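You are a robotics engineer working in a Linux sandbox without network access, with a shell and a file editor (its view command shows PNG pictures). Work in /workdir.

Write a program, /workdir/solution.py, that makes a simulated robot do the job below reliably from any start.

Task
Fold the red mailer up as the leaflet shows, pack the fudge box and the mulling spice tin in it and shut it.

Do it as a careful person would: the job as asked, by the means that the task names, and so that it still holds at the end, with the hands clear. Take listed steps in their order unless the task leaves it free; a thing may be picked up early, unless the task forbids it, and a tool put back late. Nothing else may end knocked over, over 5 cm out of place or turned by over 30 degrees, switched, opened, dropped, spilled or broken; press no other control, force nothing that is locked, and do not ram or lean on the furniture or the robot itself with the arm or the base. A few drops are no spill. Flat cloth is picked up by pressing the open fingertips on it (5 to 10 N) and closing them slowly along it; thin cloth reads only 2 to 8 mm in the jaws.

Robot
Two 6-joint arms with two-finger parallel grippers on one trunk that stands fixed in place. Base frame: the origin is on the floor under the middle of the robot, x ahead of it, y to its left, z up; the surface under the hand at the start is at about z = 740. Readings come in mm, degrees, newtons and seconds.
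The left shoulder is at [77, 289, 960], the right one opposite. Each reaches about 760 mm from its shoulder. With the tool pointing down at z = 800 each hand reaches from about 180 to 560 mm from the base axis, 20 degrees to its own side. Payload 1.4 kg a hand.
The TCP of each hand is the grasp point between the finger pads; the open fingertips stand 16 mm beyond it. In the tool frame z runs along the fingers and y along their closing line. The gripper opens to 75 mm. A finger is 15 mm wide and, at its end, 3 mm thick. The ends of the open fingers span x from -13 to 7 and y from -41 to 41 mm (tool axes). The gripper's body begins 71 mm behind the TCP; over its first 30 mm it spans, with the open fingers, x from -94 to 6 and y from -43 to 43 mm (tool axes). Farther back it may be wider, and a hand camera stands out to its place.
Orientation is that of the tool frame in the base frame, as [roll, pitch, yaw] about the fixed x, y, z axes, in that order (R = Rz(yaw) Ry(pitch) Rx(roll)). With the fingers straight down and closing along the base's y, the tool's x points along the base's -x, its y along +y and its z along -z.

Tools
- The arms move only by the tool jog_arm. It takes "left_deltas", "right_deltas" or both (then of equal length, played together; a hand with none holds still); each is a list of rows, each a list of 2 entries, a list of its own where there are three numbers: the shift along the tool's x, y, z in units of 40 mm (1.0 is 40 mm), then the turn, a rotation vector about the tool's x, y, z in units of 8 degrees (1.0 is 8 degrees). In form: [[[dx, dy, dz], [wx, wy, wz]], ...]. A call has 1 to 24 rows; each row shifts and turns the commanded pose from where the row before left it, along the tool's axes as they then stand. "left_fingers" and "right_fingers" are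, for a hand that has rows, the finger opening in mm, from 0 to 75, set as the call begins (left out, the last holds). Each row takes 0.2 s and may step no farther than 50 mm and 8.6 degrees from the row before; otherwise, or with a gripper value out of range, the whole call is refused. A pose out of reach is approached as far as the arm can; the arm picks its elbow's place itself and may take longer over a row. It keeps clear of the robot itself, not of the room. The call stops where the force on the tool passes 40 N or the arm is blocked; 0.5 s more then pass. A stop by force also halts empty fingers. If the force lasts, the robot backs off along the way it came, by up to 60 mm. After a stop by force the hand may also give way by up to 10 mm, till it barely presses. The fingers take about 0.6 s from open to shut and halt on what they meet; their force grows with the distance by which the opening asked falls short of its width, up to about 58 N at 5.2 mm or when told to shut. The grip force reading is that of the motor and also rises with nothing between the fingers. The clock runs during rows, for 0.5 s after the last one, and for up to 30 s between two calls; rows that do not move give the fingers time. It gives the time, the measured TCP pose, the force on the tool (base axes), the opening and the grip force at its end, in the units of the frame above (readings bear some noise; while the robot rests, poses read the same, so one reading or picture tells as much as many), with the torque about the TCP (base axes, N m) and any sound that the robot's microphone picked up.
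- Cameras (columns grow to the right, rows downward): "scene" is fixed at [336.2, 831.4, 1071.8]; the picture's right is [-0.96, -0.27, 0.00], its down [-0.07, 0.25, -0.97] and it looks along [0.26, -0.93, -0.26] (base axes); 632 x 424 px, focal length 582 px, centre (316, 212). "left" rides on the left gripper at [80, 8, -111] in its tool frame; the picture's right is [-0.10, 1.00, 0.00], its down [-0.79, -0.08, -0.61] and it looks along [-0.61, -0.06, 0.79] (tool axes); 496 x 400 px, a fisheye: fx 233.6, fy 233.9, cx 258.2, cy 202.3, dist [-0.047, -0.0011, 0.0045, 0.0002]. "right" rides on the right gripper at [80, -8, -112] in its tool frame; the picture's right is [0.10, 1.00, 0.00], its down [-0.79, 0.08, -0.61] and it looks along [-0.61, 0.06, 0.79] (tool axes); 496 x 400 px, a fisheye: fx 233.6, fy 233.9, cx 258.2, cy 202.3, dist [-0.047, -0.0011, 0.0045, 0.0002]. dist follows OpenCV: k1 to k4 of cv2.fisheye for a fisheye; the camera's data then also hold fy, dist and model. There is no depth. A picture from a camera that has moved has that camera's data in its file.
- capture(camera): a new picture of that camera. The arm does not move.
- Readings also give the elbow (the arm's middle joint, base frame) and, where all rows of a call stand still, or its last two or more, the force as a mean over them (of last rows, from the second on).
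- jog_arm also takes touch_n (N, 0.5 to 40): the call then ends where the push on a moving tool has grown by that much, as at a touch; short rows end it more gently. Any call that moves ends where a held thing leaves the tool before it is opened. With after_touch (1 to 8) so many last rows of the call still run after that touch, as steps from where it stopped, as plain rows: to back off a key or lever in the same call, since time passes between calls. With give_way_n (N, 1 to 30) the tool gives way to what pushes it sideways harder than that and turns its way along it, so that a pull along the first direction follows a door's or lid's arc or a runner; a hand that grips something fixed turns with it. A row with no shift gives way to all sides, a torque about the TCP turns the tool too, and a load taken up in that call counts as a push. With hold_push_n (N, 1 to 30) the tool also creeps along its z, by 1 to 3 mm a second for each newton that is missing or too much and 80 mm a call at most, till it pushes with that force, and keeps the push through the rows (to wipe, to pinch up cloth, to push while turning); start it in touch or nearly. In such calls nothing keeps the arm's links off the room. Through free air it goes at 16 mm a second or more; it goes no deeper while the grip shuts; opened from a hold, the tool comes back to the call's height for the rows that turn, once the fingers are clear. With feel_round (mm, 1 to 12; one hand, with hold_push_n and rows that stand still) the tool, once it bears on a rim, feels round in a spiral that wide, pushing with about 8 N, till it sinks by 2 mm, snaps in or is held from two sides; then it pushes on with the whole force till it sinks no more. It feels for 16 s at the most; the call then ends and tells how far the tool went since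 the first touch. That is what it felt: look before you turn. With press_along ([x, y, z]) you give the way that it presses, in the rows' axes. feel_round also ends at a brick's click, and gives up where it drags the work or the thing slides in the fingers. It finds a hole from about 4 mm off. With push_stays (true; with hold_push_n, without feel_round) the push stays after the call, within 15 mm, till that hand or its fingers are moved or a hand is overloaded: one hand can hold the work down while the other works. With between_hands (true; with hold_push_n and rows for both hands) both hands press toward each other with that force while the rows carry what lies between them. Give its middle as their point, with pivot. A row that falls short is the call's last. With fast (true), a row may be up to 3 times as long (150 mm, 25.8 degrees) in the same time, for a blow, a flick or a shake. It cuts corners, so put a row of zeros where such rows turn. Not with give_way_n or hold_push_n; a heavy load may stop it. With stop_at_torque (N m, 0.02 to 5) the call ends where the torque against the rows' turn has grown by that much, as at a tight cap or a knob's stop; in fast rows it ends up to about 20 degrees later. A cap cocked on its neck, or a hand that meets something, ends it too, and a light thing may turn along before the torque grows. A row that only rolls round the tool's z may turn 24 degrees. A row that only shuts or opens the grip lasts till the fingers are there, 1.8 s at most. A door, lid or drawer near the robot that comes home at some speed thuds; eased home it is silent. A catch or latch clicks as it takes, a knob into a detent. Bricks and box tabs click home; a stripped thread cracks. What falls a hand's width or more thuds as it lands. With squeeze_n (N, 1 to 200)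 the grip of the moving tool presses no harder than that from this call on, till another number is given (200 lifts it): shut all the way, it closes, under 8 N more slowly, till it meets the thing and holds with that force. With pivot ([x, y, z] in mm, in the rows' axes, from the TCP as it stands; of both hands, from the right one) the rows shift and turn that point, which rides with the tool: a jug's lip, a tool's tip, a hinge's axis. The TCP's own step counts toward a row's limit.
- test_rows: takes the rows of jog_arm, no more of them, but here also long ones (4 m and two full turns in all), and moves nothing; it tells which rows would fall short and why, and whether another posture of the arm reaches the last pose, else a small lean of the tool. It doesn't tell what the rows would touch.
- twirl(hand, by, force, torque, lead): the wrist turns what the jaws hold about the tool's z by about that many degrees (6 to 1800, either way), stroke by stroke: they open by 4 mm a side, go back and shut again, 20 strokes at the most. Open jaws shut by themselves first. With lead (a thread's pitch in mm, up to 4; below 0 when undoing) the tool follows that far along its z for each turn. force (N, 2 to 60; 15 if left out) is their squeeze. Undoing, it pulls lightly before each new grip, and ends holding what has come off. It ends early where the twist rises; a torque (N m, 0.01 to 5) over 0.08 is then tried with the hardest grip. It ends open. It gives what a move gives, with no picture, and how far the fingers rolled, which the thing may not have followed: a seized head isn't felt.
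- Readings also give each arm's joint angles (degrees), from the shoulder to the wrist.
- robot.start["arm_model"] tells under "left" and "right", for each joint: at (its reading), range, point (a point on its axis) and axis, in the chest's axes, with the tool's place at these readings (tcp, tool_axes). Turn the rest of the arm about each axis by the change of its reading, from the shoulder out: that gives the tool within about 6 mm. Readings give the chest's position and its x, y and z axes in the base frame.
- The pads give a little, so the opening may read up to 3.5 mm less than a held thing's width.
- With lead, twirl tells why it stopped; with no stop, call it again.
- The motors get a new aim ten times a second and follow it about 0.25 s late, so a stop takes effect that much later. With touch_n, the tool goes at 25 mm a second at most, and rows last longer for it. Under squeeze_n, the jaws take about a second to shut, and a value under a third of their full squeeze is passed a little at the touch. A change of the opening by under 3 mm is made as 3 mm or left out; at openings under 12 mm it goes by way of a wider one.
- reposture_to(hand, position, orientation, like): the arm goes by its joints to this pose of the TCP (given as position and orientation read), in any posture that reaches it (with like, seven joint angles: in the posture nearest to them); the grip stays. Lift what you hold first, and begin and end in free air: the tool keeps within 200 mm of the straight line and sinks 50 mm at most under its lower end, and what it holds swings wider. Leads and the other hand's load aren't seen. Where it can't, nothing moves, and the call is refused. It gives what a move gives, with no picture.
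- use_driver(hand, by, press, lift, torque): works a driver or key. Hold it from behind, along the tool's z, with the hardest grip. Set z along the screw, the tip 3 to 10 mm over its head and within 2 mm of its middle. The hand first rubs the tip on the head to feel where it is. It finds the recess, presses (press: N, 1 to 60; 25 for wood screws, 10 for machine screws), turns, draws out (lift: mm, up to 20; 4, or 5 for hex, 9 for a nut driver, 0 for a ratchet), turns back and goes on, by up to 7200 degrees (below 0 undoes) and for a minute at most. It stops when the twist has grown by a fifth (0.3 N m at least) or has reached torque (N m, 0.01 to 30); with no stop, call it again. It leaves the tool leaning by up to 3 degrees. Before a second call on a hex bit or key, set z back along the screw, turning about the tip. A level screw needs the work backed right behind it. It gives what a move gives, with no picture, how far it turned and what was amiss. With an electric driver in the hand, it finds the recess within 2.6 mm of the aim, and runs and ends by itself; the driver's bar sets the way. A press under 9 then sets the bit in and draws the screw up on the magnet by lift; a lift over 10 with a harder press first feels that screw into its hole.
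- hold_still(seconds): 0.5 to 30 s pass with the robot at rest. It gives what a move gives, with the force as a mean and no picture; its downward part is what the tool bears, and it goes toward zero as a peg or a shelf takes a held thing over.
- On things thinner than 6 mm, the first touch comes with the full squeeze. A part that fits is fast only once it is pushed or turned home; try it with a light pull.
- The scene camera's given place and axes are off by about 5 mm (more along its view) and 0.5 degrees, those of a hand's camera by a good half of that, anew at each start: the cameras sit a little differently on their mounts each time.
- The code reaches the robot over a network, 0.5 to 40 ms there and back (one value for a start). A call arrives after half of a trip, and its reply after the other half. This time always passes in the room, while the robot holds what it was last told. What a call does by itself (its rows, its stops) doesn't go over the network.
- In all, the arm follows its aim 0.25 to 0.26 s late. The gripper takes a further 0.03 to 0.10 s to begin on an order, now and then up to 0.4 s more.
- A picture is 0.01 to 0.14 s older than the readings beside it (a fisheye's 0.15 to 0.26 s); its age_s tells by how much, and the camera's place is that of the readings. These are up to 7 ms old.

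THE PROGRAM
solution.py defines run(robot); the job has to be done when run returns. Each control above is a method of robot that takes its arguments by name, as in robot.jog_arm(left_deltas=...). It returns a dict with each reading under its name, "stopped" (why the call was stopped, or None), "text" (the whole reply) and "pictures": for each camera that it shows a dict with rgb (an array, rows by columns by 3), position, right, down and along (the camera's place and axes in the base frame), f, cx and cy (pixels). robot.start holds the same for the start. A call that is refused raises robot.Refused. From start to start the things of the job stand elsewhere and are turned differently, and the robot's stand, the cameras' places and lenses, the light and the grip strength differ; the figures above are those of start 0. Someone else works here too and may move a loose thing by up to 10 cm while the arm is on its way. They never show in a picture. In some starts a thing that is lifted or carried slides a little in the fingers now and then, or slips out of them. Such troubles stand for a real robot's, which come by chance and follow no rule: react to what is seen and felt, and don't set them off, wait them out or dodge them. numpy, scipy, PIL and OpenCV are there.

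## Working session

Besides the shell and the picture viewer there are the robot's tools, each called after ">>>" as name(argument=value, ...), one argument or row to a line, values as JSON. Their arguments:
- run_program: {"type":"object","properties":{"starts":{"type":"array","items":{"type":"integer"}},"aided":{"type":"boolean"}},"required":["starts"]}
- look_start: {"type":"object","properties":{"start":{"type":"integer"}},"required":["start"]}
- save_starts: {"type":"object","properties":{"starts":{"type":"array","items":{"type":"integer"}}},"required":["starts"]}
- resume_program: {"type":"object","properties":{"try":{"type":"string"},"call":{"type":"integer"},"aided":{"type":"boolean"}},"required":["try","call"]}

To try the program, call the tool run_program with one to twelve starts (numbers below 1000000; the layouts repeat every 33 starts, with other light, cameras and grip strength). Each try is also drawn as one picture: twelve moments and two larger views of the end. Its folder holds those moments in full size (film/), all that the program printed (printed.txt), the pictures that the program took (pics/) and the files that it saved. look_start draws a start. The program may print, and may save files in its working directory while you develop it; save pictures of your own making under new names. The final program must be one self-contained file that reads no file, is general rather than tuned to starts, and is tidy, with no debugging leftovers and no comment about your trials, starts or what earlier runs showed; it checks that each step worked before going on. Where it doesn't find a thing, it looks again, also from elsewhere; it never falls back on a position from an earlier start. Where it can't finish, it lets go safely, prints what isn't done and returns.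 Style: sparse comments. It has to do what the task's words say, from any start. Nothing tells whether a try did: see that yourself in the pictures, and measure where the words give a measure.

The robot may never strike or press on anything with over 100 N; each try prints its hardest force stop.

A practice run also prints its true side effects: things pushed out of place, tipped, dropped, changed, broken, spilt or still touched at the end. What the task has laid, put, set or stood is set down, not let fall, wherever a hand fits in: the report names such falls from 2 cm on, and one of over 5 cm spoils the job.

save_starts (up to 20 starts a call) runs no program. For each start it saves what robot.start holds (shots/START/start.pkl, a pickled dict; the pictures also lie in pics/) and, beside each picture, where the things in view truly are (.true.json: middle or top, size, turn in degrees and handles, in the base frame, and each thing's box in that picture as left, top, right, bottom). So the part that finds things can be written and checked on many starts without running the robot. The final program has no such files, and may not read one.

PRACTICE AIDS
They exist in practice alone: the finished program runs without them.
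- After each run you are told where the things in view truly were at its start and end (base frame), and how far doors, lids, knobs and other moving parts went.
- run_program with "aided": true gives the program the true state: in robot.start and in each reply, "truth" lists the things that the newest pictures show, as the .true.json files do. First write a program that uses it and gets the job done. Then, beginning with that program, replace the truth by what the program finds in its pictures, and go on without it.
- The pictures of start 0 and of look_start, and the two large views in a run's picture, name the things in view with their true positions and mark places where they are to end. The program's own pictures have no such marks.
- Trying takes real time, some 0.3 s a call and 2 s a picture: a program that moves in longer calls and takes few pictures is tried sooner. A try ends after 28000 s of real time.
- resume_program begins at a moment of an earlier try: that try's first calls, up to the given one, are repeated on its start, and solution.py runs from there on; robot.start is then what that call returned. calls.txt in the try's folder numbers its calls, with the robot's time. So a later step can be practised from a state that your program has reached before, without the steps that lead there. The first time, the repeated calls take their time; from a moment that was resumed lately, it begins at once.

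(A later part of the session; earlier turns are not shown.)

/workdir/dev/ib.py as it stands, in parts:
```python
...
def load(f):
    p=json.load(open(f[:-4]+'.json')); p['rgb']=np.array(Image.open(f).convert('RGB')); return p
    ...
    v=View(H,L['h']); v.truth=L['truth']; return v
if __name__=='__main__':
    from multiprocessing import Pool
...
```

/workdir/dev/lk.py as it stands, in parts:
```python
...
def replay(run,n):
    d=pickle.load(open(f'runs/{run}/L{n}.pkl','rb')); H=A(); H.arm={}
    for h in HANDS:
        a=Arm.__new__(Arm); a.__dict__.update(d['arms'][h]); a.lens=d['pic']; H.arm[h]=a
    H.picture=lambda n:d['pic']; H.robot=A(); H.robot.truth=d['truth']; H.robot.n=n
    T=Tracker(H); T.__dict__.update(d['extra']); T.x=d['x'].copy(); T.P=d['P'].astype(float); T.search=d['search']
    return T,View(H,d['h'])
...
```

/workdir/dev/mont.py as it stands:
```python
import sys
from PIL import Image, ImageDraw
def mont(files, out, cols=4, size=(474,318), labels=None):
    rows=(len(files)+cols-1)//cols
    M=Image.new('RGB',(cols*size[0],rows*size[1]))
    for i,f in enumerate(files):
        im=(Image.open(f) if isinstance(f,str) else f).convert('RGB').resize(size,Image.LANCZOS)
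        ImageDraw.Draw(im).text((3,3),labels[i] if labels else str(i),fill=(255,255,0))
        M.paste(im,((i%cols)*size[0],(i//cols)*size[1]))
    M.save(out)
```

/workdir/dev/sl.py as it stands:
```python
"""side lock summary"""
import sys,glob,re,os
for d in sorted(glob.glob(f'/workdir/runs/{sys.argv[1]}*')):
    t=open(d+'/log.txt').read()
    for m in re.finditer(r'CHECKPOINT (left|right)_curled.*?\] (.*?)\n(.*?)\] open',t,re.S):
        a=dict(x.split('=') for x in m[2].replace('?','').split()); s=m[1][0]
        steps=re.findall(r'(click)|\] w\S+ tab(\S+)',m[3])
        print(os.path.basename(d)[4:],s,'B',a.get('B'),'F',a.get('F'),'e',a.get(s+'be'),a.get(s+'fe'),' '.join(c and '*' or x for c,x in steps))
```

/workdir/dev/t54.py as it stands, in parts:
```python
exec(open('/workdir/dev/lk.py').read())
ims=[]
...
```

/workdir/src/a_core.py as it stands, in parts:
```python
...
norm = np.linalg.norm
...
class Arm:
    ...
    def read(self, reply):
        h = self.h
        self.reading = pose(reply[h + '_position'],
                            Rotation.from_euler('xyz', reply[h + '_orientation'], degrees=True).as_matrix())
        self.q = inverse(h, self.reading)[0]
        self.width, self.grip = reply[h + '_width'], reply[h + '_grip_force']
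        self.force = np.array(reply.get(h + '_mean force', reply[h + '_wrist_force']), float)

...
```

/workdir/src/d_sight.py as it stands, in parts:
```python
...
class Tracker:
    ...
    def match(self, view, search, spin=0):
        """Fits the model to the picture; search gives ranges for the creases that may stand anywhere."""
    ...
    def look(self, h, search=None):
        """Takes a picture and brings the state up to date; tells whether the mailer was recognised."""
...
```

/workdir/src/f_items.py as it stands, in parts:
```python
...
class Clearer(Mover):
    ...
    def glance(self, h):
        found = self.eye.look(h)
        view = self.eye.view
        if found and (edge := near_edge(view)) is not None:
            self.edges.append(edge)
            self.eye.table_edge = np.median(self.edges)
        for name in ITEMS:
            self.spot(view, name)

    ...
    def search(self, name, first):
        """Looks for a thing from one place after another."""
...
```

```bash
cd /workdir && tar czf bak/src_088.tgz src dev/*.py dev/*.sh && cat > dev/final.sh <<'EOF'
#!/bin/bash
cd /workdir; cat src/*.py | grep -v '#dev$' > solution.py; python -m py_compile solution.py && wc -l solution.py
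EOF
chmod +x dev/final.sh && dev/final.sh
python dev/sm.py 088 | grep -v -E '^ +(shut|DONE)' | cut -c1-300
for s in 59 51; do grep -B4 -A2 "force on the tool" runs/088_start$s/log.txt | cut -c1-200; done; python dev/sl.py 088 | awk '{print $1,$2,$4,NF-9}' | tr '\n' ';'
```

```text
2146 solution.py
088_start38 s:16 sba:49 lob:77 lfw:91 fbw:119 ffw:136 fre:167 fle:192 fls:232 frs:270 pb:299 ft:313 fw:378 s:414
088_start40 <B1> <B1> <L1> s:19 sba:41 lob:87 lfw:111 fbw:144 ffw:161 fre:191 fle:215 fls:255 frs:301 pb:329 ft:342 fw:402 s:437
088_start44 s:20 sba:52 lob:80 lfw:106 fbw:137 ffw:154 fre:187 fle:212 fls:252 frs:293 pb:322 ft:339 fw:398 s:430
088_start51 s:20 sba:49 {55 (right hand): the force on the tool passe} lob:88 lfw:114 fbw:147 ffw:164 fre:194 fle:219 fls:262 frs:302 pb:331 ft:343 fw:403 s:438
088_start56 s:14 sba:45 {50 (right hand): the arm was blocked (hand o} lob:75 lfw:99 fbw:130 ffw:147 fre:181 fle:207 fls:245 frs:287 pb:319 ft:335 fw:395 s:432
088_start57 s:20 sba:51 lob:88 lfw:113 fbw:162 ffw:179 fre:209 fle:234 fls:271 frs:314 pb:342 ft:356 fw:416 s:449
088_start59 s:19 sba:42 lob:70 lfw:97 fbw:131 ffw:148 fre:180 fle:203 fls:238 {273 (right hand): the force on the tool passe} frs:282 pb:317 ft:331 fw:391 s:423
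088_start61 s:19 sba:43 lob:89 lfw:115 fbw:161 ffw:178 fre:208 fle:232 fls:267 frs:305 pb:335 ft:347 fw:407 s:447
088_start64 s:20 sba:43 lob:81 lfw:93 fbw:124 ffw:141 fre:175 fle:200 fls:239 frs:277 pb:309 ft:327 fw:388 s:422
088_start65 s:17 sba:40 lob:77 lfw:104 fbw:135 ffw:152 fre:183 fle:210 fls:246 frs:286 pb:318 ft:332 fw:391 s:423
088_start66 s:20 sba:42 lob:88 lfw:115 fbw:148 ffw:165 fre:196 fle:222 fls:265 frs:305 pb:337 ft:351 fw:412 s:444
088_start86 s:20 sba:43 lob:99 lfw:125 fbw:172 ffw:189 fre:219 fle:242 fls:285 frs:327 pb:362 ft:379 fw:440 s:474
[269] w0.0/18 tab73.9,3.5 r:[86 16 12] e[-4 -2 1] f[0 0 -4] w20.7 g14 | ri=88 | [-0.2 -11.3 0.5]
[270] w0.0/18 tab74.0,3.5 r:[91 14 11] e[1 -4 0] f[0 0 -28] w20.4 g19 |  | [-0.2 -11.3 0.5]
[271] w13.0/200 tab74.7,3.4 r:[87 16 12] e[-1 -2 1] f[0 0 -24] w19.6 g45 | ri=90 rt=79 | [-0.2 -11.3 0.5]
[272] w0.0/26 tab75.2,3.4 r:[87 16 12] e[-3 -2 1] f[0 0 -3] w19.4 g24 |  | [-0.2 -11.3 0.5]
   ! 273 ['stopped in row 6 (right hand): the force on the tool passed its limit at 40 N (the readings are from after the stop); the commanded pose is now the measured one'] [0 1 0] [-1 -3 8]
[275] w0.0/26 tab85.6,3.1 r:[89 17 13] e[0 0 0] w10.0 g18 | ri=110 rt=69 | [-2.3 -8.7 0.3] tilt1
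   ! 276 ['heard: click, click']
[48] item mulli [397 -478 0] e2.0 18 z0 off[6 1 0]
CHECKPOINT set_both_aside 088_start51 49 t=93 cpu=7 {'cap': (15, 20), 'jog': (34, 102)} [426 13 113] 
drag [114  86] [-190    0] 9 of 15
[52] look r ok 142/1/146 s4 d[-0.7 -0.2 0.0 0.1 -0.2 0.0]  | [5.3 8.8 0.1]
   ! 55 ['stopped in row 14 (right hand): the force on the tool passed its limit at 40 N (the readings are from after the stop); the commanded pose is now the measured one'] [1 -2 2] [0 0 0]
[59] look r ok 223/0/233 s37 d[121.4 -75.9 -57.5 0.0 -20.6 27.1]  | [3.3 10.3 0.5]
[60] look l ok 219/0/242 s6 d[-1.4 0.7 1.2 0.0 -0.1 0.2]  | [1.8 10.4 0.3]
start38 l 86 10;start38 r 88 5;start40 l 86 10;start40 r 88 10;start44 l 86 7;start44 r 88 5;start51 l 86 10;start51 r 88 5;start56 l 86 8;start56 r 88 5;start57 l 86 7;start57 r 88 5;start59 l 86 5;start59 r 88 13;start61 l 86 5;start61 r 88 5;start64 l 86 9;start64 r 88 5;start65 l 86 9;start65 r 88 7;start66 l 86 10;start66 r 88 7;start86 l 86 10;start86 r 88 5;
```

```bash
cd /workdir && grep -n -E "lfe=-[2-9][0-9]|lo=-[2-9]|F=-[0-9]" runs/088_start86/log.txt | cut -c1-220 | head; awk '/CHECKPOINT lay_out_blank/{f=1} /CHECKPOINT lift_front_wall/{f=0} f' runs/088_start86/log.txt | cut -c1-200 | head -20
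```

```text
CHECKPOINT lay_out_blank 088_start86 99 t=165 cpu=12 {'cap': (32, 39), 'jog': (67, 227)} [385 -156 6] lbe=-8? lfe=-5
[101] look r ok 151/6/177 s4 d[0.8 -0.4 0.0 -0.1 0.0 -0.1] lfe=0~0(-5) lbe=-0~0(-8) | [5.9 -2.5 0.0] tilt1
[108] pinched r:[-30 -53 3] e[0 -1 -1] f[0 0 -18] w70.0 g14 | lbe=-0 lfe=-0 | [5.6 -4.8 0.1]
[109] rolled  r:[-30 -54 2] e[0 -1 -1] f[0 0 -18] w58.7 g8 | F=52 lfe=-8 | [5.7 -2.5 0.0]
[112] look r ok 169/21/224 s1 d[0.6 0.6 -0.1 0.1 -0.2 0.2] F=22~1(23) lfe=0~0(-6) lbe=-0~0(-4) | [5.3 -2.7 -0.3] tilt1
[114] look r ok 130/6/166 s2 d[0.1 0.2 0.3 -0.1 0.1 -0.1] lfe=0~0(-6) lbe=-0~0(-4) | [5.5 -2.5 -0.2] tilt1
[121] pinched r:[-29 -55 3] e[1 -1 0] f[0 0 -18] w63.6 g8 | F=23 lfe=-2 | [4.1 -6.4 0.3]
[122] rolled  r:[-29 -56 3] e[0 0 -1] f[0 0 -18] w53.0 g10 | F=76 lfe=-8 | [4.2 -5.2 0.1]
[125] look r ok 190/29/251 s2 d[0.1 1.8 1.5 0.1 -0.2 0.2] F=35~1(35) lfe=0~0(-7) lbe=-0~0(-4) | [4.8 -3.3 -0.3]
```

```bash
cd /workdir && awk '/CHECKPOINT set_both_aside/{f=1} /CHECKPOINT lay_out_blank/{f=0} f' runs/088_start86/log.txt | cut -c1-200; echo; grep -B3 -A3 "was blocked" runs/088_start56/log.txt | cut -c1-330; ls runs/088_start86/film runs/088_start86/L*.jpg | tr '\n' ' ' | sed 's#runs/088_start86/##g' | cut -c1-600
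```

```text
CHECKPOINT set_both_aside 088_start86 43 t=82 cpu=7 {'cap': (14, 19), 'jog': (29, 87)} [404 15 -121] 
drag [-114  -86] [106 185] 6 of 6
[46] look r ok 182/4/201 s2 d[-0.2 0.2 0.1 0.0 -0.1 0.0]  | [-2.9 4.0 0.2]
[51] look r ok 178/0/181 s2 d[-9.7 -1.4 -0.7 0.1 1.2 -1.7]  | [-4.8 4.3 0.1]
[52] look l ok 175/0/240 s3 d[-1.9 -0.1 0.5 -0.1 0.1 0.0]  | [-3.8 3.9 0.2]
drag [-114   86] [190   0] 9 of 18
[55] look r ok 117/3/174 s3 d[1.2 -0.3 0.0 0.0 -0.2 0.0]  | [-4.0 3.9 0.2]
[60] look r ok 110/0/140 s6 d[30.1 -6.7 -6.2 -0.4 7.5 -9.9]  | [-1.4 3.5 0.6]
[61] look l ok 196/1/260 s12 d[0.7 3.2 2.5 0.1 -0.3 0.4]  | [1.4 5.4 0.3]
drag [-106  185] [114 -86] 9 of 12
[65] look r ok 183/1/220 s3 d[0.5 -0.2 -0.3 -0.1 -0.2 -0.1]  | [1.4 5.2 0.2]
[70] look r ok 170/3/243 s4 d[-28.0 16.6 10.2 0.2 3.3 -4.7]  | [5.8 0.1 -0.1]
[71] look l ok 183/4/260 s3 d[1.5 0.1 -0.2 0.0 0.0 -0.1]  | [6.3 1.1 -0.1]
drag [-114   86] [190   0] 5 of 5
[74] look r ok 131/0/144 s17 d[1.9 -0.4 -0.8 0.1 0.3 -0.1]  | [5.7 1.0 0.0]
[79] look r ok 125/0/130 s2 d[-3.6 4.7 12.4 -0.1 3.5 -1.5] lbe=-0~0(-12) | [5.2 -1.0 -0.1]
[80] look l ok 125/0/216 s3 d[-0.1 -0.2 0.2 0.0 0.0 -0.3] lbe=-0~0(-12) | [5.2 -0.8 0.0]
drag [106 185] [-114  -86] 3 of 3
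[83] look r ok 161/2/217 s8 d[-0.7 0.0 -0.7 -0.2 -0.1 0.1] lbe=-0~0(-12) | [5.7 -1.1 0.0]
[88] look r ok 145/1/215 s5 d[-51.1 -2.9 -6.9 0.4 3.3 -4.6] lfe=0~0(-20) lbe=-0~0(-12) | [5.9 -0.5 0.3] tilt1
[89] look l ok 173/1/202 s2 d[-0.5 -0.6 0.5 0.1 -0.1 0.1] lfe=0~0(-20) lbe=-0~0(-12) | [5.7 -1.0 0.2] tilt1
drag [-106  185] [114 -86] 3 of 3
[92] look r ok 127/1/137 s1 d[-0.2 0.3 -0.3 0.0 0.1 0.0] lfe=0~0(-20) lbe=-0~0(-12) | [5.5 -1.2 0.1] tilt1
[97] look r ok 148/1/155 s1 d[0.6 -1.5 -1.1 0.1 -0.4 0.4] lfe=0~0(-20) lbe=-0~0(-8) | [5.6 -3.2 0.0] tilt1
[98] look l ok 180/4/288 s4 d[0.9 -0.5 0.3 0.1 0.1 0.1] lfe=0~0(-20) lbe=-0~0(-8) | [6.2 -3.1 0.0] tilt1

CHECKPOINT set_both_aside 088_start56 45 t=77 cpu=6 {'cap': (13, 19), 'jog': (32, 85)} [463 83 20] 
drag [-106  185] [114 -86] 9 of 11
[48] look r ok 135/0/139 s2 d[3.4 -1.0 -0.6 0.0 0.1 0.4]  | [-10.4 2.2 -0.2]
   ! 50 ['stopped in row 3 (right hand): the arm was blocked (hand on something outside); the commanded pose is now the measured one'] [-1 0 0] [0 1 0]
[55] look r ok 151/0/154 s12 d[-18.1 -27.8 -44.8 0.2 -5.9 3.6]  | [-10.6 3.9 0.1]
[56] look l ok 261/4/304 s3 d[0.2 1.0 1.5 0.0 0.0 0.1]  | [-10.1 3.1 0.1]
drag [-106  185] [114 -86] 5 of 5
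L101_ok.jpg L10_ok.jpg L112_ok.jpg L114_ok.jpg L125_ok.jpg L127_ok.jpg L12_ok.jpg L140_ok.jpg L14_ok.jpg L158_ok.jpg L160_ok.jpg L16_ok.jpg L172_ok.jpg L174_ok.jpg L176_ok.jpg L189_ok.jpg L18_ok.jpg L192_ok.jpg L1_ok.jpg L202_ok.jpg L209_ok.jpg L20_ok.jpg L214_ok.jpg L216_ok.jpg L219_ok.jpg L225_ok.jpg L227_ok.jpg L232_ok.jpg L237_ok.jpg L239_ok.jpg L242_ok.jpg L246_ok.jpg L251_ok.jpg L253_ok.jpg L258_ok.jpg L285_ok.jpg L291_ok.jpg L298_ok.jpg L2_ok.jpg L303_ok.jpg L324_ok.jpg L346_ok.jpg L361_ok.jpg L364_ok.jpg L371_ok.jpg L386_ok.jpg L404_ok.jpg L412_ok.jpg L414_ok.jpg L419_ok.jpg L437_ok.jp
```

```bash
cd /workdir && cat dev/v.py | head -20; python dev/v.py 088_start86 L74_ok.jpg L79_ok.jpg L80_ok.jpg L83_ok.jpg L88_ok.jpg L89_ok.jpg cols=3 w=430
```

```text
import sys,glob,os
sys.path.insert(0,'/workdir/dev')
from mont import mont
from PIL import Image
# usage: v.py run tag1 tag2 ... [crop=l,t,r,b] [cols=n] [w=px]
a=sys.argv[1:]; o=dict(x.split('=') for x in a if '=' in x); a=[x for x in a if '=' not in x]
runs=sorted(glob.glob('/workdir/runs/*'))
d=runs[-1] if a[0]=='-' else [r for r in runs if os.path.basename(r).startswith(a[0])][-1]
fs=[]
for t in a[1:]: fs+=sorted(glob.glob(f'{d}/{t}_*.png') or glob.glob(f'{d}/{t}.png') or glob.glob(f'{d}/{t}'),key=os.path.getmtime)
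ims=[]
for f in fs:
    im=Image.open(f).convert('RGB')
    if 'crop' in o and im.size[0]>600: im=im.crop(tuple(map(int,o['crop'].split(','))))
    if 'hcrop' in o and im.size[0]==496: im=im.crop(tuple(map(int,o['hcrop'].split(','))))
    ims.append(im.point(lambda v:int(255*(v/255)**.75)))
w=int(o.get('w',520)); cols=min(int(o.get('cols',3)),len(ims))
mont(ims,'/workdir/dev/a.png',cols,(w,int(w*ims[0].size[1]/ims[0].size[0])),[os.path.basename(f)[:-4] for f in fs])
```

View /workdir/dev/a.png

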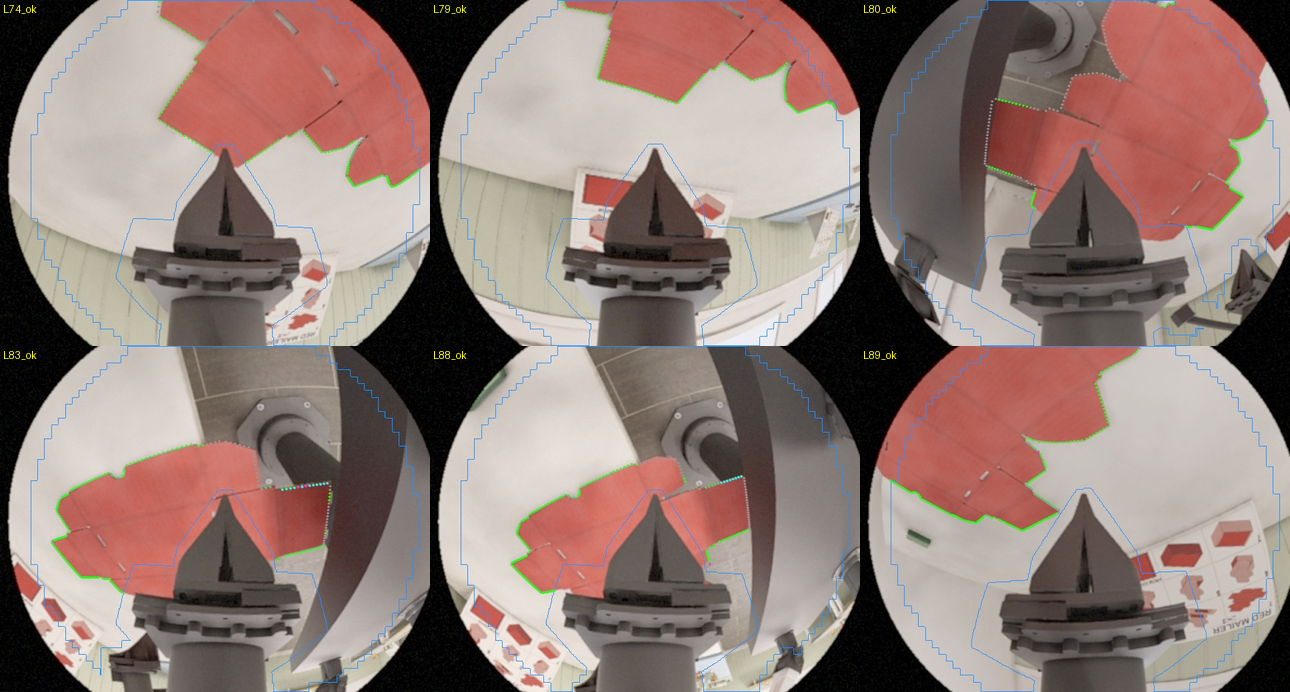

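```bash
cd /workdir && grep -n "def near_edge" -A22 src/d_sight.py; python - <<'EOF'
import pickle,glob,numpy as np
np.set_printoptions(precision=0,suppress=True)
for n in (74,80,83,88,92,98):
    d=pickle.load(open(f'/workdir/runs/088_start86/L{n}.pkl','rb')); t=d['truth']; print(n,d['edge'],t['red mailer']['centre'],t['red mailer']['yaw'],t['left front ear']['centre'],t['left back ear']['centre'])
for r in sorted(glob.glob('/workdir/runs/08[68]*')):
    d=pickle.load(open(r+'/cp_survey.pkl','rb')); print(r[-2:],int(r[-2:])%33,np.array(d['W']['edges']),end='; ')
EOF
```

```text
315:def near_edge(view):
316-    """The x at which the table begins, or None if the picture does not show it."""
317-    card, light, free = (image[150:-150] for image in from_above(view, TABLE, view.card, view.light, view.free))
318-    seen = (free > .99) & (card < .5)
319-    share = ((light > .5) & seen).sum(0)[:140] / np.maximum(seen.sum(0)[:140], 1)
320-    known = seen.sum(0)[:140] > 60
321-    off = np.nonzero(known & (share < .6))[0]
322-    if known[60:].all():
323-        return CORNER[0] + CELL * (off.max() + 4 if len(off) else known.argmax())
324-
325-
326-def item_blobs(view, name, height):
327-    """Outlines of patches of the item's colour, and which of their points border on what is in view."""
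328-    tan, green, blue, card, light, free = from_above(view, height, view.tan, view.green, view.blue, view.card, view.light, view.free)
329-    ground, free = (card + light > .5) & (free > .99), free > .99
330-    square = lambda n: np.ones((n, n), np.uint8)
331-    smooth = cv2.GaussianBlur(blue, (0, 0), 4)
332-    texture = np.abs(cv2.GaussianBlur(blue, (0, 0), .8) - smooth) / (smooth + 10)
333-    if name == 'fudge box':
334-        tan = cv2.GaussianBlur(tan - .5 * green * (green > -.12), (0, 0), 1)
335-        plain = np.where((light > .9) & free, tan, np.median(tan[(light > .9) & free]) if (light[free] > .9).any() else 0)
336-        plain = cv2.medianBlur(np.clip(plain[::4, ::4] * 1000 + 100, 0, 255).astype(np.uint8), 25)
337-        tan -= (cv2.resize(plain.astype(np.float32), tan.shape[::-1]) - 100) / 1000
74 201.60000000000002 [341.0, -130.0, 742.0] -23.0 [207.0, 0.0, 742.0] [268.0, -6.0, 742.0]
80 201.60000000000002 [363.0, -134.0, 742.0] 1.0 [207.0, 0.0, 742.0] [247.0, -49.0, 737.0]
83 201.60000000000002 [363.0, -134.0, 742.0] 1.0 [250.0, -223.0, 742.0] [247.0, -49.0, 737.0]
88 201.60000000000002 [365.0, -142.0, 743.0] 0.0 [251.0, -228.0, 735.0] [247.0, -50.0, 736.0]
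92 201.60000000000002 [365.0, -142.0, 743.0] 0.0 [251.0, -228.0, 735.0] [251.0, -55.0, 738.0]
98 201.60000000000002 [392.0, -158.0, 743.0] 6.0 [251.0, -228.0, 735.0] [269.0, -83.0, 742.0]
34 1 [187. 176. 120.]; 35 2 [216. 230. 120. 222.]; 41 8 [170. 166. 120. 163.]; 42 9 [174. 181. 120. 178.]; 46 13 [162. 202. 120.]; 47 14 [237. 222. 229.]; 48 15 [224. 226. 222.]; 49 16 [187. 184. 181.]; 50 17 [232. 229. 120. 230.]; 53 20 [301. 262. 120. 270.]; 54 21 [182. 173. 120.]; 55 22 [171. 162. 120. 168.]; 38 5 [186. 186. 120. 176.]; 40 7 [208. 214.]; 44 11 [264. 274. 120. 275.]; 51 18 [245. 235. 120. 235.]; 56 23 [189. 192. 120.]; 57 24 [203. 221. 120. 213.]; 59 26 [283. 291. 286.]; 61 28 [278. 270. 272.]; 64 31 [190. 181. 120. 178.]; 65 32 [194. 184. 182.]; 66 0 [275. 277. 120. 277. 275. 278.]; 86 20 [282. 266. 120. 138.]; 
```

```bash
cd /workdir && sed -i 's/self.eye.table_edge = np.median(self.edges)/self.eye.table_edge = np.percentile(self.edges, 75)/' src/f_items.py && python - <<'EOF'
import pickle,glob,re,numpy as np,os
np.set_printoptions(precision=0,suppress=True)
for r in sorted(glob.glob('/workdir/runs/08[168]*')):
    o=[]; last={}
    for n in sorted(int(re.search(r'L(\d+)\.pkl',f)[1]) for f in glob.glob(r+'/L*.pkl')):
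        if n>25: break
        t=pickle.load(open(f'{r}/L{n}.pkl','rb'))['truth']
        for k in ('red mailer','fudge box','mulling spice tin'):
            if k in t:
                c=np.array(t[k]['centre'][:2])
                if k in last and np.linalg.norm(c-last[k])>8: o.append(f'{k[:5]}@{n}:{c-last[k]}')
                last[k]=c
    L=open(r+'/log.txt').read().split('\n'); prev=None
    for l in L:
        m=re.match(r'\[(\d+)\] item (\w+) \[(-?\d+) (-?\d+)',l)
        if m:
            k={'fudge':'fudge box','mulli':'mulling spice tin'}[m[2]]; c=np.array([int(m[3]),int(m[4])])
            if k in last and np.linalg.norm(c-last[k])>25 and not (prev and prev[0]==k and prev[1]): o.append(f'{k[:5]}@{m[1]}*{c-last[k]}')
            last[k]=c; prev=(k,False)
        elif 'picked' in l or 'NOT SEEN' in l:
            if 'NOT SEEN' in l: o.append('NS'+l[:6])
            if prev: prev=(prev[0],True)
    if o: print(os.path.basename(r),' '.join(o))
EOF
sed -n '/^class Tracker/,/^def from_above/p' src/d_sight.py | grep -n "def " ; sed -n '/    def look(/,/    def promise/p' src/d_sight.py | head -70
```

```text
081_start27 NS[18] i NS[24] i
081_start29 mulli@34*[-108  -10]
081_start34 NS[18] i NS[30] i NS[36] i NS[42] i NS[48] i NS[60] i NS[72] i NS[78] i NS[90] i NS[105]  NS[117]  NS[123]  NS[129]  NS[135]  NS[147]  NS[153]  NS[165]  NS[171]  NS[180]  NS[186]  NS[192]  NS[198]  NS[204]  NS[216]  NS[222]  NS[228]  NS[234] 
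081_start5 NS[384]  NS[386]  NS[410]  NS[434]  NS[458]  NS[482]  NS[506]  NS[530]  NS[554]  NS[578]  NS[602]  NS[611]  NS[613]  NS[637]  NS[661]  NS[685]  NS[709]  NS[733]  NS[757]  NS[781]  NS[803]  NS[827]  NS[836]  NS[838]  NS[862]  NS[886]  NS[910]  NS[934]  NS[958]  NS[982]  NS[1006] NS[1030] NS[1054]
086_start35 mulli@32*[-27. -51.] mulli@35*[-11 -26] fudge@309*[-7 40]
086_start49 mulli@29*[-47. -22.] mulli@31*[-26 -12]
088_start44 fudge@23*[-6. 82.] fudge@30*[-120   -2]
088_start51 mulli@38*[-120    5]
088_start57 fudge@22*[27. 43.] fudge@29*[-116  -17]
6:    def __init__(self, hands):
13:    def B(self):
17:    def angles(self):
20:    def doubt(self, name):
24:    def expect(self, angles, spread):
30:    def loosen(self, spread, *names):
35:    def moved(self, shift, spin, to=None):
40:    def predict(self, view, x):
49:    def noise(self, C):
55:    def match(self, view, search, spin=0):
72:            def merit(angle):
84:    def promise(self, h, P, names):
97:    def absorb(self, view, fit):
115:    def look(self, h, search=None):
149:def from_above(view, height, *images):
    def look(self, h, search=None):
        """Takes a picture and brings the state up to date; tells whether the mailer was recognised."""
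        self.view = view = View(self.hands, h)
        view.arm.sight_tips(view.pic)
        offsets = np.arange(6) + self.CAL[h].start
        self.P[offsets, offsets] += .06 ** 2
        search, sure = search or {}, self.P.copy()
        dump_look(self, view, search); self.searched = search #dev
        if self.P[62, 62] > 90 ** 2:
            fit = max((self.match(view, search, spin) for spin in range(0, 360, 45)), key=lambda f: f['score'])
        else:
            fit = self.match(view, search)
        for shift, spin, bend in ((8, 3, 4), (45, 12, 6)):
            if fit['good']:
                break
            report_look(self, view, fit, 'BAD') #dev
            self.moved(shift, spin)
            self.loosen(bend, *[name for name, angle in self.angles.items() if abs(angle) > 3])
            fit = self.match(view, search)
        if fit['good']:
            before = self.B, view.camera() #dev
            self.absorb(view, fit)
            report_look(self, view, fit, 'ok', before) #dev
        else:
            report_look(self, view, fit, 'LOST') #dev
            self.P = sure
        return fit['good']


ITEMS = {'fudge box': dict(size=(125, 42, 18), squeeze=11), 'mulling spice tin': dict(size=(80, 48, 18), squeeze=22)}
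BEARINGS = np.array([[np.cos(a), np.sin(a)] for a in np.arange(32) * np.pi / 16])
CELL, CORNER = 1.6, np.array([120, -680])


def from_above(view, height, *images):
    """The images as they would look on a level plane; columns run along x, rows along y."""
    x, y = np.meshgrid(np.arange(448) * CELL + CORNER[0], np.arange(848) * CELL + CORNER[1])
    u = project(view.pic, view.camera(), np.stack([x, y, np.full(x.shape, height)], -1)).astype(np.float32)
    return [cv2.remap(image.astype(np.float32), u[..., 0], u[..., 1], cv2.INTER_LINEAR) for image in images]


def near_edge(view):
    """The x at which the table begins, or None if the picture does not show it."""
    card, light, free = (image[150:-150] for image in from_above(view, TABLE, view.card, view.light, view.free))
    seen = (free > .99) & (card < .5)
    share = ((light > .5) & seen).sum(0)[:140] / np.maximum(seen.sum(0)[:140], 1)
    known = seen.sum(0)[:140] > 60
    off = np.nonzero(known & (share < .6))[0]
    if known[60:].all():
        return CORNER[0] + CELL * (off.max() + 4 if len(off) else known.argmax())


def item_blobs(view, name, height):
    """Outlines of patches of the item's colour, and which of their points border on what is in view."""
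    tan, green, blue, card, light, free = from_above(view, height, view.tan, view.green, view.blue, view.card, view.light, view.free)
    ground, free = (card + light > .5) & (free > .99), free > .99
    square = lambda n: np.ones((n, n), np.uint8)
    smooth = cv2.GaussianBlur(blue, (0, 0), 4)
    texture = np.abs(cv2.GaussianBlur(blue, (0, 0), .8) - smooth) / (smooth + 10)
    if name == 'fudge box':
        tan = cv2.GaussianBlur(tan - .5 * green * (green > -.12), (0, 0), 1)
        plain = np.where((light > .9) & free, tan, np.median(tan[(light > .9) & free]) if (light[free] > .9).any() else 0)
        plain = cv2.medianBlur(np.clip(plain[::4, ::4] * 1000 + 100, 0, 255).astype(np.uint8), 25)
        tan -= (cv2.resize(plain.astype(np.float32), tan.shape[::-1]) - 100) / 1000
        ink = cv2.morphologyEx(cv2.GaussianBlur(blue, (0, 0), .6), cv2.MORPH_BLACKHAT, square(5)) / (smooth + 10)
        masks = [tan > level for level in (.016, .028, .05, .09)]
        masks += [cv2.morphologyEx((ink > level).astype(np.uint8), cv2.MORPH_CLOSE, square(7)) > 0 for level in (.014, .03)]
        masks = [mask & (green < .02) & (green > -.2) for mask in masks]
    else:
        masks = [(green > level) & (tan > -.02) for level in (.07, .14)]
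```

```bash
cd /workdir && cat dev/lk.py | head -40; sed -n '/    def match(/,/    def promise/p' src/d_sight.py
```

```text
"""replay of a look: T,view=replay('077_start18',399)"""
import glob,json,sys,os,time,pickle
os.chdir('/workdir')
for f in sorted(glob.glob('src/*.py'))+['dev/dv.py']: exec(compile(open(f).read(),f,'exec'))
say=print
class A: pass
def replay(run,n):
    d=pickle.load(open(f'runs/{run}/L{n}.pkl','rb')); H=A(); H.arm={}
    for h in HANDS:
        a=Arm.__new__(Arm); a.__dict__.update(d['arms'][h]); a.lens=d['pic']; H.arm[h]=a
    H.picture=lambda n:d['pic']; H.robot=A(); H.robot.truth=d['truth']; H.robot.n=n
    T=Tracker(H); T.__dict__.update(d['extra']); T.x=d['x'].copy(); T.P=d['P'].astype(float); T.search=d['search']
    return T,View(H,d['h'])
def brief(T,f):
    e=f['edges']; t=true_angles(T.hands.robot); A=dict(zip(CREASES,f['angles']))
    return f"{e['found'].sum()}/{e['denied'].sum()}/{len(e['u'])} score{f['score']:.0f} s{f['surprise']:.0f} "+' '.join(f"{SHORT[n]}={A[n]:.0f}({t.get(n,np.nan):.0f})" for n in CREASES if abs(A[n]-t.get(n,A[n]))>2.5 or n in T.search)
    def match(self, view, search, spin=0):
        """Fits the model to the picture; search gives ranges for the creases that may stand anywhere."""
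        C0, J = self.predict(view, self.x)
        spread = J @ self.P @ J.T + self.noise(C0)
        guess = C0, self.x[self.ANGLES]
        C, angles = pose(R=rot('z', -spin)) @ C0, guess[1].copy()
        use = ~HANGS[:, [CREASES.index(name) for name in search]].any(1)
        shift = 3 * np.sqrt(np.trace(spread[:3, :3]) / 2 + np.trace(spread[3:6, 3:6]) * 4)
        if shift > 14:
            yaw = np.sqrt(self.P[62, 62])
            C = inv(sweep(view, C, panel_frames(angles), use, min(shift, 230), min(3 * yaw + 3, 30))) @ C
        wide = (16, 12) if shift > 30 else ()
        C, angles = fit_edges(view, guess, (C, angles), spread, use, wide + (9, 6, 4))[:2]
        for name, (low, high) in search.items():
            k = CREASES.index(name)
            use = ~HANGS[:, [CREASES.index(n) for n in list(search)[list(search).index(name) + 1:]]].any(1)

            def merit(angle):
                F = panel_frames(np.where(np.arange(len(angles)) == k, angle, angles))
                return edge_score(find_edges(view, C, F, use, 4)) - ((angle - guess[1][k]) / self.doubt(name)) ** 2 / 2

            angles[k] = max(np.arange(low, high + 1, 4), key=merit)
        C, angles, information, pull = fit_edges(view, guess, (C, angles), spread, use, (6, 4, 3, 2.5))
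        e, off = find_edges(view, C, panel_frames(angles), use, 2.5), np.r_[gap(C0, C), angles - guess[1]]
        found, surprise = e['found'].sum(), off @ np.linalg.solve(spread, off)
        good = found > 25 and e['denied'].sum() < .35 * found and surprise < 45
        return dict(C=C, angles=angles, information=information, pull=pull, good=good, score=edge_score(e) - surprise / 2,
                    edges=e, surprise=surprise)

    def promise(self, h, P, names):
```

```bash
cd /workdir && cat > dev/jump.py <<'EOF'
exec(open('/workdir/dev/lk.py').read())
from multiprocessing import Pool
report_look=dump_look=lambda *a,**k:None
def one(a):
    run,n,k=a; rng=np.random.default_rng(n+k)
    T,v=replay(run,n); T.look(v.arm.h,T.search); ref=T.x[60:63].copy(); A0=T.x[T.ANGLES].copy()
    T,v=replay(run,n); an=rng.uniform(0,6.3); r=rng.uniform(40,100); T.x[60:63]+=[r*np.cos(an),r*np.sin(an),rng.uniform(-25,25)]
    t=time.time(); ok=T.look(v.arm.h,T.search)
    return run,n,ok,np.abs(T.x[60:63]-ref).max(),np.abs(T.x[T.ANGLES]-A0).max(),time.time()-t
if __name__=='__main__':
    jobs=[]
    for run in ('088_start56','088_start61','088_start44'):
        ns=sorted(int(os.path.basename(f)[1:-4]) for f in glob.glob(f'runs/{run}/L*.pkl'))
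        jobs+=[(run,n,0) for n in ns[3::2]]
    R=Pool(os.cpu_count()).map(one,jobs)
    for lo,hi in ((0,100),(100,170),(170,300),(300,500)):
        S=[r for r in R if lo<=r[1]<hi]; print(lo,hi,len(S),'right',sum(r[2] and r[3]<6 for r in S),'lost',sum(not r[2] for r in S),'wrong',[(r[0][-2:],r[1],round(r[3]),round(r[4])) for r in S if r[2] and r[3]>=6],'t%.1f'%np.mean([r[5] for r in S]))
EOF
nproc; OMP_NUM_THREADS=1 timeout 550 python dev/jump.py
```

```text
2
0 100 30 right 30 lost 0 wrong [] t0.5
100 170 15 right 14 lost 1 wrong [] t0.7
170 300 29 right 26 lost 3 wrong [] t0.7
300 500 28 right 26 lost 0 wrong [('56', 331, 63, 14), ('61', 343, 7, 2)] t0.6
```

```bash
cd /workdir; cat src/b_shapes.py src/c_mailer.py
```

```text
# ---------------------------------------------------------------- the robot's bulk

def hull(points):
    h = ConvexHull(points)
    return np.asarray(points, float)[h.vertices], np.unique(h.equations.round(6), axis=0)


def block(lo, hi):
    return [[x, y, z] for x in (lo[0], hi[0]) for y in (lo[1], hi[1]) for z in (lo[2], hi[2])]


def prism(x, z0, z1, r):
    return [[x + r * np.cos(a), r * np.sin(a), z] for a in np.arange(8) * np.pi / 4 for z in (z0, z1)]


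FINGER = np.array([[x, y, z] for x, z, t in ((6, 16, 3), (-6, 16, 3), (-20, 0, 5), (-45, -28, 8), (6, -45, 23), (6, -60, 23),
                                             (-45, -60, 23)) for y in (0, t)], float)
FINGER_HULLS = {s: hull(FINGER * [1, s, 1]) for s in (-1, 1)}
BODY_HULLS = [hull(p) for p in (
    block((-94, -43, -90), (6, 43, -60)), block((-97, -43, -60), (-45, 43, -48)), prism(-44, -90, -195, 31),
    block((-15, -14, -126), (75, 14, -112)), block((72, -22, -135), (104, 22, -103)))]


def hand_hulls(opening):
    parts = []
    for s, (corners, planes) in FINGER_HULLS.items():
        shift = np.array([0, s * opening / 2, 0])
        parts.append((corners + shift, np.c_[planes[:, :3], planes[:, 3] - planes[:, :3] @ shift]))
    return parts + BODY_HULLS


def arm_balls(h, q, opening):
    """Centres and radii of balls that cover the arm, from the shoulder out."""
    points, axes, P = links(h, q)
    out = SIDE[h] * axes[4]
    along = lambda a, b, n, r: np.c_[np.linspace(a, b, n), np.full(n, r)]
    w = opening / 2
    hand = np.array([[-44, 0, -166, 33], [-44, 0, -135, 31], [-44, 0, -105, 31], [10, 0, -119, 12], [35, 0, -119, 12],
                     [60, 0, -119, 12], [88, 0, -119, 22]]
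                    + [[x, y, -75, 30] for x in (-18, -70) for y in (-22, 22)]
                    + [[x, s * (w + y), z, r] for s in (-1, 1)
                       for x, y, z, r in ((-10, 8, -42, 20), (-40, 5, -45, 18), (-8, 3, -14, 15), (0, 2, 8, 8))], float)
    hand[:, :3] = apply(P, hand[:, :3])
    return np.r_[along(points[1], points[2], 6, 42), along(points[2], points[3], 7, 36),
                 along(points[3] + 45 * out, points[4] + 78 * out, 3, 35), hand]


def ball_gap(a, b):
    return (norm(a[:, None, :3] - b[None, :, :3], axis=2) - a[:, None, 3] - b[None, :, 3]).min()


def stand_gap(h, balls):
    """Room to the robot's platform, its pole and the arm's own upper part."""
    b = balls[9:]
    d = np.maximum(np.abs(b[:, :3] - [30, 0, 812]) - [138, 405, 48], 0)
    own = np.r_[balls[:9], [[60, 300 * SIDE[h], z, 45] for z in (880, 920, 960)]]
    return min((norm(d, axis=1) - b[:, 3]).min(), (np.hypot(b[:, 0] + 32, b[:, 1]) - b[:, 3] - 35).min(),
               ball_gap(own, balls[16:]))


def hull_gaps(P, opening, points):
    """Distance of each point from the fingers and from the hand's body."""
    X = apply(inv(P), points)
    d = np.array([(X @ planes[:, :3].T + planes[:, 3]).max(1) for _, planes in hand_hulls(opening)])
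    return d[:2].min(0), d[2:].min(0)


# ---------------------------------------------------------------- the mailer
# Its frame: x to the right, y toward the lid, z up from the table. Outlines are those of the flat blank.

OUT = {'left': -1, 'right': 1}


def both_sides(half):
    return half + [(-x, y) for x, y in half[::-1]]


PANELS = {  # parent, a point on the crease, the way out from it, outline
    'base': (None, (0, 0), (0, 0), both_sides([(93.3, -56.5), (93.3, 56.5)])),
    'front wall': ('base', (0, -56.5), (0, -1),
                   both_sides([(0, -109), (8, -112), (11, -120), (90, -120), (90, -56.5)])),
    'back wall': ('base', (0, 56.5), (0, 1), both_sides([(90, 56.5), (90, 119.4)])),
    'lid': ('back wall', (0, 119.4), (0, 1), both_sides([(82, 119.4), (82, 229)])),
    'tuck flap': ('lid', (0, 229), (0, 1), both_sides([(77, 229), (77, 266), (72, 279), (59, 284)]))}
EAR = [(90, 61), (141, 61), (141, 103.5), (116, 116.5), (90, 116.5)]
for _side, _s in OUT.items():
    for _name, _parent, _x, _outline in (
            ('front ear', 'front wall', 90, [(x, -y) for x, y in EAR[::-1]]),
            ('back ear', 'back wall', 90, EAR),
            ('outer wall', 'base', 93.3, [(93.3, -58), (156.3, -58), (156.3, 58), (93.3, 58)]),
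            ('wall top', _side + ' outer wall', 156.3, [(156.3, -53), (163.1, -52.5), (163.1, 52.5), (156.3, 53)]),
            ('inner wall', _side + ' wall top', 163.1, [(163.1, -52.5), (223.5, -51), (223.5, 51), (163.1, 52.5)]),
            ('lid wing', 'lid', 82, [(82, 122), (100, 127), (120, 146), (134, 170), (134, 203), (82, 221)])):
        PANELS[_side + ' ' + _name] = (_parent, (_s * _x, 0), (_s, 0), [(_s * x, y) for x, y in _outline[::_s]])
NAMES = list(PANELS)
CREASES = NAMES[1:]


def hangs_on(name, crease):
    return name == crease or (name != 'base' and hangs_on(PANELS[name][0], crease))


def panel_map():
    grid = np.full((900, 1000), -1, np.int16)
    for k, name in enumerate(NAMES):
        cv2.fillPoly(grid, [np.round((np.array(PANELS[name][3]) + [250, 140]) * 32).astype(np.int32)], k, shift=4)
    return grid


def panel_at(flat):
    cell = np.clip(np.round((flat[..., :2] + [250, 140]) * 2), 0, [999, 899]).astype(int)
    return PANEL_MAP[cell[..., 1], cell[..., 0]]


def rim(outline, spacing, inset=0):
    """Rows of x, y, the way out, and the number of the outline's side."""
    corners, rows = np.array(outline, float), []
    for k, (a, b) in enumerate(zip(corners, np.roll(corners, -1, 0))):
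        length = norm(b - a)
        if length > 2 * inset + 1:
            d = (b - a) / length
            out = np.array([d[1], -d[0]]) * np.sign(cv2.contourArea(corners.astype(np.float32), True))
            rows += [[*(a + d * t), *out, k] for t in np.linspace(inset, length - inset, int(length / spacing) + 1)]
    return np.array(rows)


def dots(outline, spacing=7):
    corners = np.array(outline, np.float32)
    lo, hi = corners.min(0), corners.max(0)
    inside = [(x, y) for x in np.arange(lo[0], hi[0], spacing) for y in np.arange(lo[1], hi[1], spacing)
              if cv2.pointPolygonTest(corners, (float(x), float(y)), True) > 2]
    flat = np.r_[rim(outline, 4)[:, :2], np.reshape(inside, (-1, 2))]
    return np.c_[flat, np.full(len(flat), 1.5)]


PANEL_MAP = panel_map()
DOTS = {name: dots(panel[3]) for name, panel in PANELS.items()}
RIM = np.vstack([np.c_[r, np.full(len(r), k)] for k, r in enumerate(rim(p[3], 5, 3) for p in PANELS.values())])
CUT = panel_at(RIM[:, :2] + 1.2 * RIM[:, 2:4]) < 0
HANGS = np.array([[hangs_on(name, crease) for crease in CREASES] for name in NAMES])
PIVOTS = np.array([[*p[1], 1.5] for p in PANELS.values()])
AXES = np.array([[p[2][1], -p[2][0], 0.] for p in PANELS.values()])


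def frames(angles):
    """Where each panel of the flat blank is when the creases stand at these angles."""
    F = {'base': np.eye(4)}
    for name, at, axis in zip(CREASES, PIVOTS[1:], AXES[1:]):
        R = turn(axis * angles.get(name, 0))
        F[name] = F[PANELS[name][0]] @ pose(at - R @ at, R)
    return F


def card_dots(angles, without=()):
    return np.vstack([apply(M, DOTS[name]) for name, M in frames(angles).items() if name not in without])


def first_hit(F, eye, points):
    """How far along the rays to the points the first panel lies, in shares of their lengths."""
    nearest = np.full(len(points), np.inf)
    for k, M in enumerate(F):
        start, way = (eye - M[:3, 3]) @ M[:3, :3], (points - eye) @ M[:3, :3]
        for z in (.2, 2.8):
            t = (z - start[2]) / (way[:, 2] + 1e-9)
            hit = (t > 0) & (panel_at(start + way * t[:, None]) == k)
            nearest[hit] = np.minimum(nearest[hit], t[hit])
    return nearest
```

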